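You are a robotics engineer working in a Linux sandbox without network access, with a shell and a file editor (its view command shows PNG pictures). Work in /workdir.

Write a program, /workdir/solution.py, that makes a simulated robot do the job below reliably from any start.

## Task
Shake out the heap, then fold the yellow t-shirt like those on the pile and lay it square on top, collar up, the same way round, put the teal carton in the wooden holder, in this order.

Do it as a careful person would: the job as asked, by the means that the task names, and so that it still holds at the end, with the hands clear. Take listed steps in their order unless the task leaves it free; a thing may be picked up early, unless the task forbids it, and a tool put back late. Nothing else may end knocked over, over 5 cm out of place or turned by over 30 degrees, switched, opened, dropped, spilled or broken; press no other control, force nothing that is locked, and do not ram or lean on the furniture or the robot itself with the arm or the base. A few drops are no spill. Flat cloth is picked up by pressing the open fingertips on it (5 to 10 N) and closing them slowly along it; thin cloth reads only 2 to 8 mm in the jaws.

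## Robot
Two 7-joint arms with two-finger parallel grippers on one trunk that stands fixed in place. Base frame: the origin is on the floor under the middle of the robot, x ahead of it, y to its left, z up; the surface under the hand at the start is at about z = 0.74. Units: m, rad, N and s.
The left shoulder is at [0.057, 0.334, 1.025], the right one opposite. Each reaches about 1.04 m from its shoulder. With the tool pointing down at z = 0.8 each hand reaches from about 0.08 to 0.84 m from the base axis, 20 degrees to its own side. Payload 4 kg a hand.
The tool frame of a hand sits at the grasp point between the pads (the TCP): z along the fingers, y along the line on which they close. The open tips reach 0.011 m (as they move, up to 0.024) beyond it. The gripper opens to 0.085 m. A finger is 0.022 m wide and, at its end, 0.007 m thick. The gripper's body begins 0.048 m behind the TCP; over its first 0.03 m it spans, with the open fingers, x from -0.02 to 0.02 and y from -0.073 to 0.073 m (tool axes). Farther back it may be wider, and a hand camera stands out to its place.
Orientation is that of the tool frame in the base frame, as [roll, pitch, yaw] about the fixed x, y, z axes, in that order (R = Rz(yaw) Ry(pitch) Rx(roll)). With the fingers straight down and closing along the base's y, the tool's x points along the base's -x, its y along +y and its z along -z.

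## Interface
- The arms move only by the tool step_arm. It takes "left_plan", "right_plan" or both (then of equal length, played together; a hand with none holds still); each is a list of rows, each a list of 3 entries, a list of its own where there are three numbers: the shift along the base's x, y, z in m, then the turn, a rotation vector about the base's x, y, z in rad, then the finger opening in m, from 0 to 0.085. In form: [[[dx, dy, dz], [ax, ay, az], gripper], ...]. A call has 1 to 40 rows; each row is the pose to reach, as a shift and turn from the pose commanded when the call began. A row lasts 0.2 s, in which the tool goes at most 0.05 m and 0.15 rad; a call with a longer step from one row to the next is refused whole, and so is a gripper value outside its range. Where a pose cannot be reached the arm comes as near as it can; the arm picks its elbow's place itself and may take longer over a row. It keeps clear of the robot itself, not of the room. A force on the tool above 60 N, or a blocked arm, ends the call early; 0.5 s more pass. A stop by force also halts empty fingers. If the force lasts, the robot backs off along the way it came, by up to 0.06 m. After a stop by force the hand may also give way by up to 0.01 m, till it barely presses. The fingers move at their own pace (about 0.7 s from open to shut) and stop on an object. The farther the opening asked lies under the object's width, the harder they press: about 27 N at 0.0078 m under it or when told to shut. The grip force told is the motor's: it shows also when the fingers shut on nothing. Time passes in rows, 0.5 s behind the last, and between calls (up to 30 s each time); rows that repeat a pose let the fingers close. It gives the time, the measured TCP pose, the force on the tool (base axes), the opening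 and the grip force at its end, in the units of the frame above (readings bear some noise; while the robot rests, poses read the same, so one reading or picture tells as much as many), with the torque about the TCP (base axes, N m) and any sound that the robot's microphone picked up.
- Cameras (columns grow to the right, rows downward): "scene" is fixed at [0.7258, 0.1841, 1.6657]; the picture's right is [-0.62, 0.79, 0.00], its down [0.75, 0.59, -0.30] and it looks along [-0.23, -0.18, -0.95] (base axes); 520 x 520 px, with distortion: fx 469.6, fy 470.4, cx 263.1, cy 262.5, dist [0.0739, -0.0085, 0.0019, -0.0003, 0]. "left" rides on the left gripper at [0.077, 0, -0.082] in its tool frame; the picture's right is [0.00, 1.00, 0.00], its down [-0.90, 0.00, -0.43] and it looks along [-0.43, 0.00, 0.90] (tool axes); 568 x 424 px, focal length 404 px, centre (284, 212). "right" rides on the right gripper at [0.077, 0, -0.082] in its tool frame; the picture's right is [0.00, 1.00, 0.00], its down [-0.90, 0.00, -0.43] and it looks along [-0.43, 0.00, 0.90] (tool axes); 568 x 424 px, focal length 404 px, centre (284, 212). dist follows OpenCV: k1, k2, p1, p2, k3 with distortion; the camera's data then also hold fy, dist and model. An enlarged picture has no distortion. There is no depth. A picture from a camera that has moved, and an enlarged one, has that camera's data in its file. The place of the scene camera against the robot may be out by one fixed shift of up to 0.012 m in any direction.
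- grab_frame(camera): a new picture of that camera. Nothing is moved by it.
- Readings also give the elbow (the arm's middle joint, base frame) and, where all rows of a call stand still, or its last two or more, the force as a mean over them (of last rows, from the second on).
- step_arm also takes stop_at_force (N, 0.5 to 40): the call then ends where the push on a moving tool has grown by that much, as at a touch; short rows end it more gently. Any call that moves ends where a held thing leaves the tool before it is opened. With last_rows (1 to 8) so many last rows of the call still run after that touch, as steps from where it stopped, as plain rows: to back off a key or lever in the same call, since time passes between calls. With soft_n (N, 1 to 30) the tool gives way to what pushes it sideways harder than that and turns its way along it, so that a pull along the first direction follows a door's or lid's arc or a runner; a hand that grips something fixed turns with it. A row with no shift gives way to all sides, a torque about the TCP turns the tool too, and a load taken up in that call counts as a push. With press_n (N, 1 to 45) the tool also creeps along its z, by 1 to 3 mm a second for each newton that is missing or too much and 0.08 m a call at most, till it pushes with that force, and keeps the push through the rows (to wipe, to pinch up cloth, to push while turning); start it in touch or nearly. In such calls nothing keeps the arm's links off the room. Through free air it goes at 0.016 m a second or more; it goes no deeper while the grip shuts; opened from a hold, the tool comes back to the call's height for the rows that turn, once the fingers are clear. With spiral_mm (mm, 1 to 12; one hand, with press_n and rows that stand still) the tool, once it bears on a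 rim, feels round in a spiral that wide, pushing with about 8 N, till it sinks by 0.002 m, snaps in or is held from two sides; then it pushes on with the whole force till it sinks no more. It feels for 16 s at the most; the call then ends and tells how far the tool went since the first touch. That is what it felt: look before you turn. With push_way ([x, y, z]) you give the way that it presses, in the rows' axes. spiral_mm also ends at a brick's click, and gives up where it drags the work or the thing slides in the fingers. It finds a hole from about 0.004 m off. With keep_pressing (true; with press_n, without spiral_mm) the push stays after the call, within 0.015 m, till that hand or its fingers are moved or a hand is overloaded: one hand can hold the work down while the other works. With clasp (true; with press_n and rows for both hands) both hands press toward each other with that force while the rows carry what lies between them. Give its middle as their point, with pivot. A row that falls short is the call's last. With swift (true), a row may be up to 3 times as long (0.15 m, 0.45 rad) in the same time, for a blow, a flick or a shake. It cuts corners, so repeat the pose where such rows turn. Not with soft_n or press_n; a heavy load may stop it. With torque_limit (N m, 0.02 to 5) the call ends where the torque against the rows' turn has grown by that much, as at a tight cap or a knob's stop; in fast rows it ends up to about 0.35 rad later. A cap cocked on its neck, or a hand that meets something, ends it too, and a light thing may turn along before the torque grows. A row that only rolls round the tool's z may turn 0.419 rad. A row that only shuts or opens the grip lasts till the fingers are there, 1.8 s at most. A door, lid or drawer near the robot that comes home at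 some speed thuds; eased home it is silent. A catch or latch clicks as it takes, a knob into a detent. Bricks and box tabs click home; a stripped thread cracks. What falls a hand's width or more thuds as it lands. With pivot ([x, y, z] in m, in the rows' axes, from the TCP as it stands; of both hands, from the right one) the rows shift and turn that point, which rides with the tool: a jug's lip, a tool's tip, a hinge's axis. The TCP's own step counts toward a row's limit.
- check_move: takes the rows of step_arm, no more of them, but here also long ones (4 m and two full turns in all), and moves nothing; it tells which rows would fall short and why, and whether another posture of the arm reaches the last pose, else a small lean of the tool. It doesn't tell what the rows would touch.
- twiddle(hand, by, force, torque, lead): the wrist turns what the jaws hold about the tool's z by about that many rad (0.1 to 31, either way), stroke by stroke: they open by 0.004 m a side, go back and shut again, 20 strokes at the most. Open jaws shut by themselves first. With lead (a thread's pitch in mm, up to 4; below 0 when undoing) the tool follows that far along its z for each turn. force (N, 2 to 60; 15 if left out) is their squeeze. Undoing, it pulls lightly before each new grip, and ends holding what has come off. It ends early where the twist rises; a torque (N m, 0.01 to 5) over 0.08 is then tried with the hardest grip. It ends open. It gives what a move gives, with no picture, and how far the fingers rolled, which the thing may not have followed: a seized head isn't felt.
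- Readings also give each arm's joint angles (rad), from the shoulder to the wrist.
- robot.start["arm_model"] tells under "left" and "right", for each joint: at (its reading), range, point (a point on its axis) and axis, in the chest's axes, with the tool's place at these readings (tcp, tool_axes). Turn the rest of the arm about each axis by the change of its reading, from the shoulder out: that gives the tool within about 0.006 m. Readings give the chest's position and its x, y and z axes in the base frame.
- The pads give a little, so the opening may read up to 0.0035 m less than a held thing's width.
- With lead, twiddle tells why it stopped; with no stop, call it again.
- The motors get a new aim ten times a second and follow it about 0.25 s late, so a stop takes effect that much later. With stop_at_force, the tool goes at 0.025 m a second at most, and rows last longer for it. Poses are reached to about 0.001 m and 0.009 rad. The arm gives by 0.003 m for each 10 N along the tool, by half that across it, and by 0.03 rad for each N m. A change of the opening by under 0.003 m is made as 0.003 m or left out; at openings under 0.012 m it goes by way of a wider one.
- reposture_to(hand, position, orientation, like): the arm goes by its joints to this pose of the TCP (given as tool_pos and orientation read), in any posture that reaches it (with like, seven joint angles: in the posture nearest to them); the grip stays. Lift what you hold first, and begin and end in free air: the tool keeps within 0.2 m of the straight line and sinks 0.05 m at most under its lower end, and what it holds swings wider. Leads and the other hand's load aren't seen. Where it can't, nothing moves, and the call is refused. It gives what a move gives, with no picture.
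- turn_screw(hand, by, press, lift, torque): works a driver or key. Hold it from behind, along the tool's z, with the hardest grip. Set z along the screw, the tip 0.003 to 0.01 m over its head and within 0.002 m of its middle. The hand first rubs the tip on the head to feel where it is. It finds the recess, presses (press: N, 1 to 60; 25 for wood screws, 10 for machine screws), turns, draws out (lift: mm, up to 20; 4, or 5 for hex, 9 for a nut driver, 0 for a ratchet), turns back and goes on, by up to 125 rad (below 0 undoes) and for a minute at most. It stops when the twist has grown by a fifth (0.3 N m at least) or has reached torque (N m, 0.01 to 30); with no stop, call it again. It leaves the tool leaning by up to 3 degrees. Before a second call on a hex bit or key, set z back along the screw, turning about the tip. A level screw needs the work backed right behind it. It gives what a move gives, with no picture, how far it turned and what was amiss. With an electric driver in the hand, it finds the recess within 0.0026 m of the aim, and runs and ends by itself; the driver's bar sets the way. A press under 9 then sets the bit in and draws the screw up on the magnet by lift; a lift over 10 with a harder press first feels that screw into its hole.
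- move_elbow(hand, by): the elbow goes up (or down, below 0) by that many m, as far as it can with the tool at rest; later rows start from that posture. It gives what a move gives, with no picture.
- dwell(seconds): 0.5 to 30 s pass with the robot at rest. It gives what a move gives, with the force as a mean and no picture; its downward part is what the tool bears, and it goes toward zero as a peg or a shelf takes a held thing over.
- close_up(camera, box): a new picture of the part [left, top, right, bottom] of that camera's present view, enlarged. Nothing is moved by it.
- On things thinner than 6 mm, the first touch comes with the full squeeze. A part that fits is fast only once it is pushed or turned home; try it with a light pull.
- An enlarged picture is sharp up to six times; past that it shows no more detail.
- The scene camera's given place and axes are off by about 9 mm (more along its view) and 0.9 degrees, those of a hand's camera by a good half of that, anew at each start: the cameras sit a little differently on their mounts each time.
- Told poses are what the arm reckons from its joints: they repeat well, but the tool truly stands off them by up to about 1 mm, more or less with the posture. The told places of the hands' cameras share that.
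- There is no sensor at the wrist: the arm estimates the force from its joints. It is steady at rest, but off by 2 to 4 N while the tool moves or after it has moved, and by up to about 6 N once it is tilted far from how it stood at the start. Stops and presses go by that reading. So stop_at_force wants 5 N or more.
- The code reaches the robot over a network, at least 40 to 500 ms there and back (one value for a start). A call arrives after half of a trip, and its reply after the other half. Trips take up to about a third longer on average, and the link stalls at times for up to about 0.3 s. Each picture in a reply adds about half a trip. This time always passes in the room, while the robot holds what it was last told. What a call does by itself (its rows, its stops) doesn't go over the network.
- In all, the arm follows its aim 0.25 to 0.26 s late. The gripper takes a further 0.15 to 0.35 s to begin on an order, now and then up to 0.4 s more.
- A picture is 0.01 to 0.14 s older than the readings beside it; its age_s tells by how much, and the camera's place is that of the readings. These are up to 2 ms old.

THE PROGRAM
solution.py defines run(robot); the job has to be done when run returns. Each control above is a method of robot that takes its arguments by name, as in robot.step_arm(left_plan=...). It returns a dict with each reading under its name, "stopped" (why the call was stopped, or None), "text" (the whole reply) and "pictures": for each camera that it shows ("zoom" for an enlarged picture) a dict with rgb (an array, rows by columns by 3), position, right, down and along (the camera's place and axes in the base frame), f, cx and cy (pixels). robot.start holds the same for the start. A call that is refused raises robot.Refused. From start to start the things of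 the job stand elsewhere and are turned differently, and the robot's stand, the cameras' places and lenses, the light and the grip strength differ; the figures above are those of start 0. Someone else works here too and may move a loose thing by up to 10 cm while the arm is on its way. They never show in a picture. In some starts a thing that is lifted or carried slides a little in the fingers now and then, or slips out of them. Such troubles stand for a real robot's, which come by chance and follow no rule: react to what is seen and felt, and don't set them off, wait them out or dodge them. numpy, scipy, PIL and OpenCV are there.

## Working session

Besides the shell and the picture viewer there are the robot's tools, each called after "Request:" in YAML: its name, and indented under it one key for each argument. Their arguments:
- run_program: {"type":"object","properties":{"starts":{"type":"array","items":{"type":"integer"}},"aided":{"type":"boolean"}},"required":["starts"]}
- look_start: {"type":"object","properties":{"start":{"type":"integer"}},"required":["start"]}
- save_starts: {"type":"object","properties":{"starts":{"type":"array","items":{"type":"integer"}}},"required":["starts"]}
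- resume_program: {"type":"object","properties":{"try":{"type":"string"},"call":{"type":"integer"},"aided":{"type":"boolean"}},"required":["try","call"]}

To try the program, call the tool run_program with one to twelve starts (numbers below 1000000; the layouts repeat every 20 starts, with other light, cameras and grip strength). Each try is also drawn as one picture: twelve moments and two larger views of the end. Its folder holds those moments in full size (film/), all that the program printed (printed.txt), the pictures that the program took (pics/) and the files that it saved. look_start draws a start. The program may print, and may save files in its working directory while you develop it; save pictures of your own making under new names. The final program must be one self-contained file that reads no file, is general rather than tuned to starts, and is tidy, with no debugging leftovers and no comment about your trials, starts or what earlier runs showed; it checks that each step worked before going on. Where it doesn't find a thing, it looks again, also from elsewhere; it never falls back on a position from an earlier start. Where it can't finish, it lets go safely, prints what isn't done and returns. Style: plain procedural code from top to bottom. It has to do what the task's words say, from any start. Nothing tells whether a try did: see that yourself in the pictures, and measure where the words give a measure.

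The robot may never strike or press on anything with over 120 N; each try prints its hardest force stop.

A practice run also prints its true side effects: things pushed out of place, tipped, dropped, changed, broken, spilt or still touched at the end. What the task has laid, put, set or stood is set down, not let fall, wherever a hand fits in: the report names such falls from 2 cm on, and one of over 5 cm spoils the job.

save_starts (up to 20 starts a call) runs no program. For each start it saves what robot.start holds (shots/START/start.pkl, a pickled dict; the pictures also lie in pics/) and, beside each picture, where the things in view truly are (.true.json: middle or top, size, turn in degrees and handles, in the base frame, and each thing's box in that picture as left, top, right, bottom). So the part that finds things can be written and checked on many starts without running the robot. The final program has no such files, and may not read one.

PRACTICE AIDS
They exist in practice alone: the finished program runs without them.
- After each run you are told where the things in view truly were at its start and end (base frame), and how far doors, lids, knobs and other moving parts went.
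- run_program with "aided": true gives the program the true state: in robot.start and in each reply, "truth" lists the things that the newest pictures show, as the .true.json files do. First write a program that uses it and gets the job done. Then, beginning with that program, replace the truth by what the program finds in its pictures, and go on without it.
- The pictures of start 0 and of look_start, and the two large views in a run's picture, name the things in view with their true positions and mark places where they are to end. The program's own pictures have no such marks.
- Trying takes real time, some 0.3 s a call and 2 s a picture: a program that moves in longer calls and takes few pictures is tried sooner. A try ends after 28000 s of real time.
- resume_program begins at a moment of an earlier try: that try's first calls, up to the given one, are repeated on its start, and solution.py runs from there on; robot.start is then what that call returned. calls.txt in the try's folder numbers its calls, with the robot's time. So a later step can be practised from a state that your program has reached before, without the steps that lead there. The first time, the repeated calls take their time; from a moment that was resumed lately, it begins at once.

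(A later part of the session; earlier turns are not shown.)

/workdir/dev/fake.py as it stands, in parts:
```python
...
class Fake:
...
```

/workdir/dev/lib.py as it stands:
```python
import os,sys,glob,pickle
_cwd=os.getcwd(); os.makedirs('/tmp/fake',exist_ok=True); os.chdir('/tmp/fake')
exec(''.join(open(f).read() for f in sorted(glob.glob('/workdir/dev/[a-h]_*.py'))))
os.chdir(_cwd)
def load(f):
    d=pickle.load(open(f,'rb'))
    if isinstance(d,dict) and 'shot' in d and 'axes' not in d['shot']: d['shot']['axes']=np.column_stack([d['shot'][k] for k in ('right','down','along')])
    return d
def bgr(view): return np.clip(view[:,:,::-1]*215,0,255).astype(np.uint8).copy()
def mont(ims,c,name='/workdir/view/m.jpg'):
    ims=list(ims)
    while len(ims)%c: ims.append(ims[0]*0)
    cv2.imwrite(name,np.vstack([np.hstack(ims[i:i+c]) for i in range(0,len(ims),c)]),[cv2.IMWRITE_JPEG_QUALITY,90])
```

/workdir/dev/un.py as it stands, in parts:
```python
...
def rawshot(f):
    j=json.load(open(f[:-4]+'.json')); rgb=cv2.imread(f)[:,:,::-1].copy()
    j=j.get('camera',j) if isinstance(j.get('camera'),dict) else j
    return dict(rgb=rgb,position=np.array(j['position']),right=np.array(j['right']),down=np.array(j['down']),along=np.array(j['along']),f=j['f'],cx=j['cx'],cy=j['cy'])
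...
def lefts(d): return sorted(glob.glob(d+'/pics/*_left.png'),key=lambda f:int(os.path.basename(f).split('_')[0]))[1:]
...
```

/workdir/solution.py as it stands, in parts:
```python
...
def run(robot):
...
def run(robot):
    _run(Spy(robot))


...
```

Request:
run_program:
  starts: [400,401,403,404,406,407,408,409,416,419]

```text
start 400: the program ran to its end; ended at 454 s after 180 calls; force stops 0; side effects: none; picture: runs/054_start400/film.png
truly, at the start (base frame, m): yellow t-shirt middle [0.678, 0.07, 0.775], its own corners (two of the hem, then the upper outer ends) [[0.722, 0.063, 0.741], [0.672, 0.043, 0.742], [0.562, 0.061, 0.741], [0.718, 0.128, 0.741]], the middle of its top edge [0.649, 0.071, 0.796], 18% lying open; teal carton middle [0.574, 0.291, 0.763], turned -92.0 degrees; wooden holder top [0.719, 0.277, 0.753], turned -96.0 degrees; folded yellow t-shirt middle [0.66, 0.446, 0.78], turned -95.0 degrees; pile board middle [0.661, 0.405, 0.753], turned -96.0 degrees; folded yellow t-shirt middle [0.67, 0.445, 0.759], turned -97.0 degrees
truly, at the end (base frame, m): yellow t-shirt middle [0.647, 0.449, 0.805], its own corners (two of the hem, then the upper outer ends) [[0.705, 0.477, 0.797], [0.687, 0.429, 0.795], [0.711, 0.477, 0.792], [0.679, 0.431, 0.811]], the middle of its top edge [0.769, 0.449, 0.792], 28% lying open; teal carton middle [0.72, 0.278, 0.767], turned -97.0 degrees; wooden holder top [0.719, 0.277, 0.753], turned -96.0 degrees; folded yellow t-shirt middle [0.66, 0.446, 0.78], turned -94.0 degrees; pile board middle [0.661, 0.405, 0.753], turned -96.0 degrees

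start 401: the program ran to its end; ended at 458 s after 174 calls; force stops 0; side effects: none; picture: runs/054_start401/film.png
truly, at the start (base frame, m): yellow t-shirt middle [0.652, 0.07, 0.775], its own corners (two of the hem, then the upper outer ends) [[0.608, 0.077, 0.741], [0.658, 0.097, 0.742], [0.767, 0.08, 0.741], [0.612, 0.012, 0.741]], the middle of its top edge [0.681, 0.069, 0.796], 18% lying open; teal carton middle [0.565, 0.307, 0.763], turned -107.0 degrees; wooden holder top [0.7, 0.256, 0.753], turned -111.0 degrees; pile board middle [0.678, 0.395, 0.753], turned -111.0 degrees; folded yellow t-shirt middle [0.688, 0.434, 0.78], turned -110.0 degrees; folded yellow t-shirt middle [0.697, 0.437, 0.759], turned -112.0 degrees
truly, at the end (base frame, m): yellow t-shirt middle [0.674, 0.438, 0.805], its own corners (two of the hem, then the upper outer ends) [[0.753, 0.454, 0.805], [0.726, 0.386, 0.801], [0.707, 0.445, 0.798], [0.668, 0.408, 0.82]], the middle of its top edge [0.777, 0.408, 0.792], 27% lying open; teal carton middle [0.7, 0.256, 0.767], turned -112.0 degrees; wooden holder top [0.7, 0.256, 0.753], turned -111.0 degrees; folded yellow t-shirt middle [0.687, 0.434, 0.78], turned -110.0 degrees; pile board middle [0.678, 0.395, 0.753], turned -111.0 degrees; folded yellow t-shirt middle [0.697, 0.437, 0.759], turned -112.0 degrees

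start 403: the program ran to its end; ended at 377 s after 154 calls; force stops 0; side effects: none; picture: runs/054_start403/film.png
truly, at the start (base frame, m): yellow t-shirt middle [0.678, 0.071, 0.775], its own corners (two of the hem, then the upper outer ends) [[0.722, 0.063, 0.741], [0.672, 0.044, 0.742], [0.562, 0.061, 0.741], [0.718, 0.128, 0.741]], the middle of its top edge [0.649, 0.071, 0.796], 18% lying open; teal carton middle [0.568, 0.317, 0.763], turned -102.0 degrees; wooden holder top [0.707, 0.276, 0.753], turned -106.0 degrees; pile board middle [0.673, 0.413, 0.753], turned -106.0 degrees; folded yellow t-shirt middle [0.68, 0.453, 0.78], turned -105.0 degrees; folded yellow t-shirt middle [0.689, 0.453, 0.759], turned -107.0 degrees
truly, at the end (base frame, m): yellow t-shirt middle [0.664, 0.451, 0.805], its own corners (two of the hem, then the upper outer ends) [[0.74, 0.465, 0.797], [0.719, 0.425, 0.8], [0.708, 0.467, 0.798], [0.679, 0.389, 0.822]], the middle of its top edge [0.779, 0.434, 0.792], 26% lying open; teal carton middle [0.707, 0.276, 0.767], turned -106.0 degrees; wooden holder top [0.707, 0.276, 0.753], turned -106.0 degrees; folded yellow t-shirt middle [0.68, 0.453, 0.78], turned -105.0 degrees; pile board middle [0.673, 0.413, 0.753], turned -106.0 degrees; folded yellow t-shirt middle [0.689, 0.453, 0.759], turned -107.0 degrees

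start 404: the program ran to its end; ended at 586 s after 211 calls; force stops 0; side effects: none; picture: runs/054_start404/film.png
truly, at the start (base frame, m): yellow t-shirt middle [0.656, 0.073, 0.772], its own corners (two of the hem, then the upper outer ends) [[0.66, -0.006, 0.741], [0.651, 0.066, 0.741], [0.754, 0.122, 0.741], [0.579, 0.018, 0.741]], the middle of its top edge [0.678, 0.157, 0.745], 20% lying open; teal carton middle [0.562, 0.289, 0.763], turned -93.0 degrees; wooden holder top [0.706, 0.271, 0.753], turned -97.0 degrees; folded yellow t-shirt middle [0.651, 0.442, 0.78], turned -96.0 degrees; pile board middle [0.651, 0.401, 0.753], turned -97.0 degrees; folded yellow t-shirt middle [0.661, 0.439, 0.759], turned -98.0 degrees
truly, at the end (base frame, m): yellow t-shirt middle [0.641, 0.443, 0.806], its own corners (two of the hem, then the upper outer ends) [[0.707, 0.456, 0.801], [0.693, 0.42, 0.799], [0.647, 0.438, 0.798], [0.661, 0.446, 0.806]], the middle of its top edge [0.753, 0.437, 0.792], 26% lying open; teal carton middle [0.707, 0.272, 0.767], turned -98.0 degrees; wooden holder top [0.706, 0.271, 0.753], turned -97.0 degrees; folded yellow t-shirt middle [0.65, 0.442, 0.78], turned -96.0 degrees; pile board middle [0.651, 0.401, 0.753], turned -97.0 degrees; folded yellow t-shirt middle [0.661, 0.439, 0.759], turned -98.0 degrees

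start 406: the program ran to its end; ended at 1725 s after 588 calls; force stops 0; side effects: none; picture: runs/054_start406/film.png
truly, at the start (base frame, m): yellow t-shirt middle [0.656, 0.073, 0.772], its own corners (two of the hem, then the upper outer ends) [[0.66, -0.006, 0.741], [0.651, 0.066, 0.741], [0.754, 0.123, 0.741], [0.579, 0.019, 0.741]], the middle of its top edge [0.678, 0.157, 0.745], 20% lying open; teal carton middle [0.546, 0.291, 0.763], turned -92.0 degrees; wooden holder top [0.69, 0.276, 0.753], turned -96.0 degrees; pile board middle [0.633, 0.405, 0.753], turned -96.0 degrees; folded yellow t-shirt middle [0.632, 0.445, 0.78], turned -95.0 degrees; folded yellow t-shirt middle [0.642, 0.444, 0.759], turned -97.0 degrees
truly, at the end (base frame, m): yellow t-shirt middle [0.619, 0.449, 0.806], its own corners (two of the hem, then the upper outer ends) [[0.663, 0.468, 0.807], [0.675, 0.405, 0.807], [0.645, 0.449, 0.795], [0.653, 0.434, 0.802]], the middle of its top edge [0.734, 0.443, 0.792], 26% lying open; teal carton middle [0.692, 0.277, 0.767], turned -98.0 degrees; wooden holder top [0.69, 0.276, 0.753], turned -96.0 degrees; folded yellow t-shirt middle [0.632, 0.445, 0.78], turned -95.0 degrees; pile board middle [0.633, 0.405, 0.753], turned -96.0 degrees; folded yellow t-shirt middle [0.642, 0.444, 0.759], turned -97.0 degrees
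Starting over, as the shirt got out of shape.
Starting over, as the fold is not neat.
Starting over, as the cloth slipped.
Starting over, as the shirt does not lie square on the pile.

start 407: the program ran to its end; ended at 374 s after 152 calls; force stops 0; side effects: none; picture: runs/054_start407/film.png
truly, at the start (base frame, m): yellow t-shirt middle [0.674, 0.067, 0.772], its own corners (two of the hem, then the upper outer ends) [[0.67, 0.146, 0.741], [0.679, 0.074, 0.741], [0.576, 0.018, 0.741], [0.751, 0.122, 0.741]], the middle of its top edge [0.652, -0.017, 0.745], 20% lying open; teal carton middle [0.542, 0.255, 0.763], turned -87.0 degrees; wooden holder top [0.687, 0.251, 0.753], turned -91.0 degrees; folded yellow t-shirt middle [0.616, 0.415, 0.78], turned -90.0 degrees; pile board middle [0.62, 0.375, 0.753], turned -91.0 degrees; folded yellow t-shirt middle [0.626, 0.418, 0.759], turned -93.0 degrees
truly, at the end (base frame, m): yellow t-shirt middle [0.604, 0.413, 0.804], its own corners (two of the hem, then the upper outer ends) [[0.675, 0.447, 0.799], [0.672, 0.392, 0.799], [0.624, 0.437, 0.799], [0.625, 0.375, 0.81]], the middle of its top edge [0.72, 0.411, 0.792], 27% lying open; teal carton middle [0.687, 0.252, 0.767], turned -91.0 degrees; wooden holder top [0.687, 0.251, 0.753], turned -91.0 degrees; folded yellow t-shirt middle [0.616, 0.415, 0.78], turned -90.0 degrees; folded yellow t-shirt middle [0.626, 0.418, 0.759], turned -93.0 degrees; pile board middle [0.62, 0.375, 0.753], turned -91.0 degrees

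start 408: the program ran to its end; ended at 428 s after 175 calls; force stops 0; side effects: none; picture: runs/054_start408/film.png
truly, at the start (base frame, m): yellow t-shirt middle [0.674, 0.067, 0.772], its own corners (two of the hem, then the upper outer ends) [[0.67, 0.146, 0.741], [0.679, 0.074, 0.741], [0.576, 0.018, 0.741], [0.751, 0.122, 0.741]], the middle of its top edge [0.652, -0.017, 0.745], 20% lying open; teal carton middle [0.571, 0.261, 0.763], turned -82.0 degrees; wooden holder top [0.715, 0.271, 0.753], turned -86.0 degrees; folded yellow t-shirt middle [0.629, 0.428, 0.78], turned -85.0 degrees; pile board middle [0.637, 0.388, 0.753], turned -86.0 degrees; folded yellow t-shirt middle [0.641, 0.435, 0.759], turned -87.0 degrees
truly, at the end (base frame, m): yellow t-shirt middle [0.614, 0.42, 0.805], its own corners (two of the hem, then the upper outer ends) [[0.676, 0.461, 0.801], [0.663, 0.34, 0.801], [0.627, 0.438, 0.808], [0.656, 0.402, 0.802]], the middle of its top edge [0.732, 0.43, 0.792], 27% lying open; teal carton middle [0.715, 0.272, 0.767], turned -86.0 degrees; wooden holder top [0.715, 0.271, 0.753], turned -86.0 degrees; folded yellow t-shirt middle [0.628, 0.428, 0.78], turned -85.0 degrees; folded yellow t-shirt middle [0.64, 0.435, 0.759], turned -87.0 degrees; pile board middle [0.637, 0.388, 0.753], turned -86.0 degrees

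start 409: the program ran to its end; ended at 921 s after 360 calls; force stops 0; side effects: none; picture: runs/054_start409/film.png
truly, at the start (base frame, m): yellow t-shirt middle [0.674, 0.067, 0.772], its own corners (two of the hem, then the upper outer ends) [[0.67, 0.146, 0.741], [0.679, 0.074, 0.741], [0.576, 0.018, 0.741], [0.751, 0.122, 0.741]], the middle of its top edge [0.652, -0.017, 0.745], 20% lying open; teal carton middle [0.552, 0.285, 0.763], turned -85.0 degrees; wooden holder top [0.697, 0.287, 0.753], turned -89.0 degrees
truly, at the end (base frame, m): yellow t-shirt middle [0.603, 0.451, 0.805], its own corners (two of the hem, then the upper outer ends) [[0.661, 0.467, 0.8], [0.646, 0.419, 0.804], [0.638, 0.483, 0.8], [0.627, 0.43, 0.814]], the middle of its top edge [0.727, 0.457, 0.792], 26% lying open; teal carton middle [0.697, 0.289, 0.767], turned -90.0 degrees; wooden holder top [0.697, 0.287, 0.753], turned -89.0 degrees; folded yellow t-shirt middle [0.62, 0.448, 0.78], turned -88.0 degrees; folded yellow t-shirt middle [0.63, 0.453, 0.759], turned -91.0 degrees; pile board middle [0.626, 0.408, 0.753], turned -89.0 degrees
Starting over, as the shirt got out of shape.
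Starting over, as the shirt does not lie square on the pile.

start 416: the program ran to its end; ended at 583 s after 219 calls; force stops 0; side effects: none; picture: runs/054_start416/film.png
truly, at the start (base frame, m): yellow t-shirt middle [0.652, 0.07, 0.775], its own corners (two of the hem, then the upper outer ends) [[0.608, 0.077, 0.741], [0.658, 0.097, 0.742], [0.767, 0.08, 0.741], [0.612, 0.012, 0.741]], the middle of its top edge [0.681, 0.069, 0.796], 18% lying open; teal carton middle [0.567, 0.266, 0.763], turned -78.0 degrees; wooden holder top [0.711, 0.287, 0.753], turned -82.0 degrees; folded yellow t-shirt middle [0.613, 0.437, 0.78], turned -80.0 degrees; pile board middle [0.624, 0.397, 0.753], turned -82.0 degrees; folded yellow t-shirt middle [0.624, 0.448, 0.759], turned -83.0 degrees
truly, at the end (base frame, m): yellow t-shirt middle [0.597, 0.432, 0.806], its own corners (two of the hem, then the upper outer ends) [[0.65, 0.474, 0.796], [0.642, 0.383, 0.814], [0.631, 0.484, 0.805], [0.624, 0.427, 0.807]], the middle of its top edge [0.72, 0.462, 0.792], 27% lying open; teal carton middle [0.712, 0.287, 0.767], turned -84.0 degrees; wooden holder top [0.711, 0.287, 0.753], turned -82.0 degrees; folded yellow t-shirt middle [0.612, 0.437, 0.78], turned -81.0 degrees; folded yellow t-shirt middle [0.624, 0.448, 0.759], turned -83.0 degrees; pile board middle [0.624, 0.397, 0.753], turned -82.0 degrees
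Starting over, as the shirt got out of shape.

start 419: the program ran to its end; ended at 477 s after 184 calls; force stops 0; side effects: none; picture: runs/054_start419/film.png
truly, at the start (base frame, m): yellow t-shirt middle [0.678, 0.071, 0.775], its own corners (two of the hem, then the upper outer ends) [[0.722, 0.063, 0.741], [0.672, 0.044, 0.742], [0.562, 0.061, 0.741], [0.718, 0.128, 0.741]], the middle of its top edge [0.649, 0.071, 0.796], 18% lying open; teal carton middle [0.574, 0.305, 0.763], turned -101.0 degrees; wooden holder top [0.714, 0.268, 0.753], turned -105.0 degrees; pile board middle [0.678, 0.404, 0.753], turned -105.0 degrees; folded yellow t-shirt middle [0.684, 0.444, 0.78], turned -104.0 degrees; folded yellow t-shirt middle [0.694, 0.444, 0.759], turned -106.0 degrees
truly, at the end (base frame, m): yellow t-shirt middle [0.669, 0.443, 0.805], its own corners (two of the hem, then the upper outer ends) [[0.745, 0.46, 0.804], [0.723, 0.396, 0.801], [0.681, 0.456, 0.795], [0.685, 0.415, 0.813]], the middle of its top edge [0.782, 0.407, 0.792], 27% lying open; teal carton middle [0.714, 0.267, 0.767], turned -105.0 degrees; wooden holder top [0.714, 0.268, 0.753], turned -105.0 degrees; folded yellow t-shirt middle [0.684, 0.444, 0.78], turned -104.0 degrees; pile board middle [0.678, 0.404, 0.753], turned -105.0 degrees; folded yellow t-shirt middle [0.694, 0.444, 0.759], turned -106.0 degrees
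```

```bash
cd /workdir && cp dev/old/sol_054.py solution.py && cmp <(head -1311 runs/054_start400/solution.py) solution.py && echo "clean file = tested code" && python3 dev/judge.py 054 400:0.66,0.446,-94 401:0.687,0.434,-110 403:0.68,0.453,-105 404:0.65,0.442,-96 406:0.632,0.445,-95 407:0.616,0.415,-90 408:0.628,0.428,-85 409:0.62,0.448,-88 416:0.612,0.437,-81 419:0.684,0.444,-104
for d in runs/054_start*; do echo "== $d shakes $(grep -c 'shake/carry' $d/log.txt) carton grips $(grep -c "take_carton {'stop_at" $d/log.txt) thuds $(grep -c thud $d/log.txt) far pinches $(grep -E "pinch \{'press" $d/log.txt | grep -cE "\('l', \[0\.9")"; grep -E "STOP" $d/log.txt | grep -v "stop_at_force" | sed -E "s/\('l'.*STOP/STOP/" | cut -c1-170; done; grep -n -E "DBG|Spy|log\(|pickle|open\(|truth|import time" solution.py
```

```text
clean file = tested code
== runs/054_start400 shakes 5 carton grips 1 thuds 0 far pinches 1
== runs/054_start401 shakes 5 carton grips 1 thuds 0 far pinches 0
== runs/054_start403 shakes 4 carton grips 1 thuds 0 far pinches 1
== runs/054_start404 shakes 8 carton grips 1 thuds 0 far pinches 2
== runs/054_start406 shakes 23 carton grips 1 thuds 0 far pinches 5
== runs/054_start407 shakes 4 carton grips 1 thuds 0 far pinches 0
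== runs/054_start408 shakes 5 carton grips 1 thuds 0 far pinches 1
== runs/054_start409 shakes 12 carton grips 1 thuds 0 far pinches 2
== runs/054_start416 shakes 8 carton grips 1 thuds 0 far pinches 1
== runs/054_start419 shakes 6 carton grips 1 thuds 0 far pinches 2
```

View /workdir/view/m.jpg

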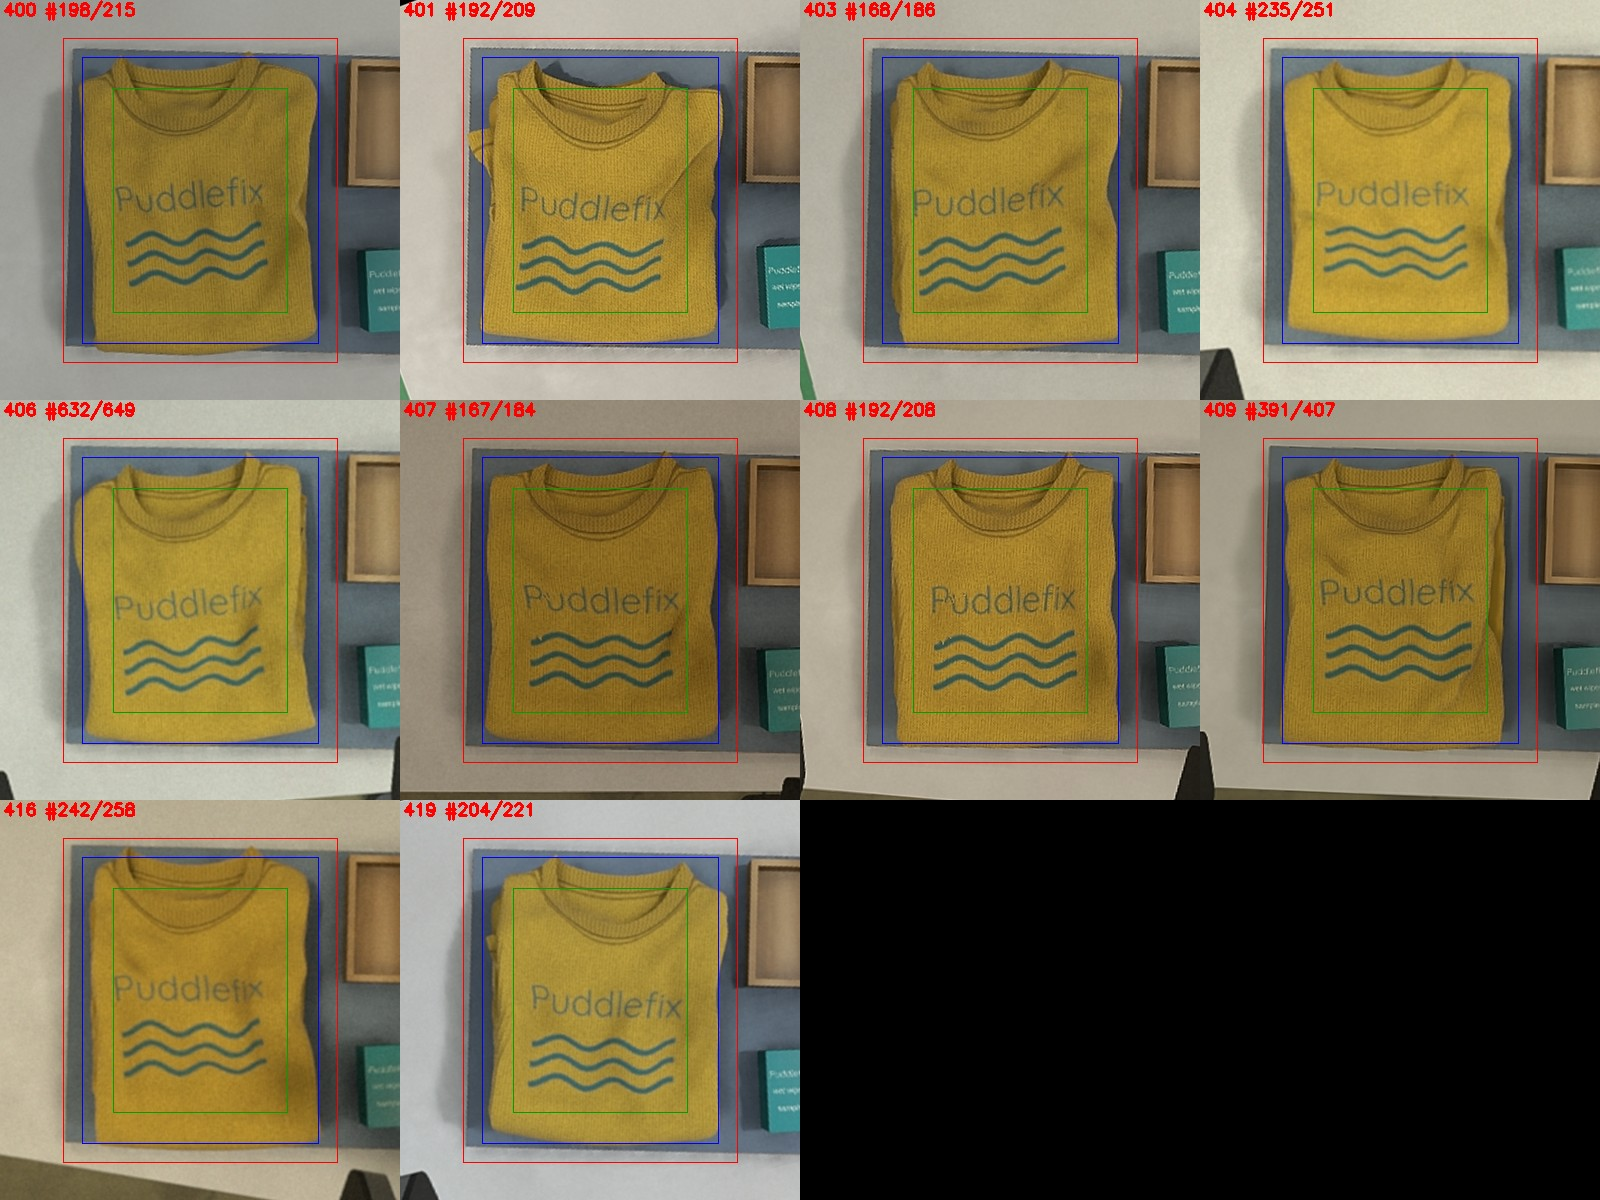

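```bash
cd /tmp && cat > /tmp/dry5.py <<'E'
import sys; sys.path.insert(0,'/workdir/dev'); sys.path.insert(0,'/workdir')
exec(open('/workdir/dev/un.py').read())
import fake, solution
solution.MOST_SHAKES=4; solution.run(fake.Fake([rawshot(f) for f in lefts('/workdir/runs/045_start102')])); print('clean file imports and returns')
E
timeout 100 python3 /tmp/dry5.py | tail -1; cd /workdir && cmp solution.py dev/old/sol_054.py && tail -4 solution.py
```

```text
clean file imports and returns
        stow_carton()
    except (Failed, Mishap, robot.Refused) as trouble:
        print(f"Not done, as {trouble}: {'; '.join(to_do)}.")
    stand_down()
```

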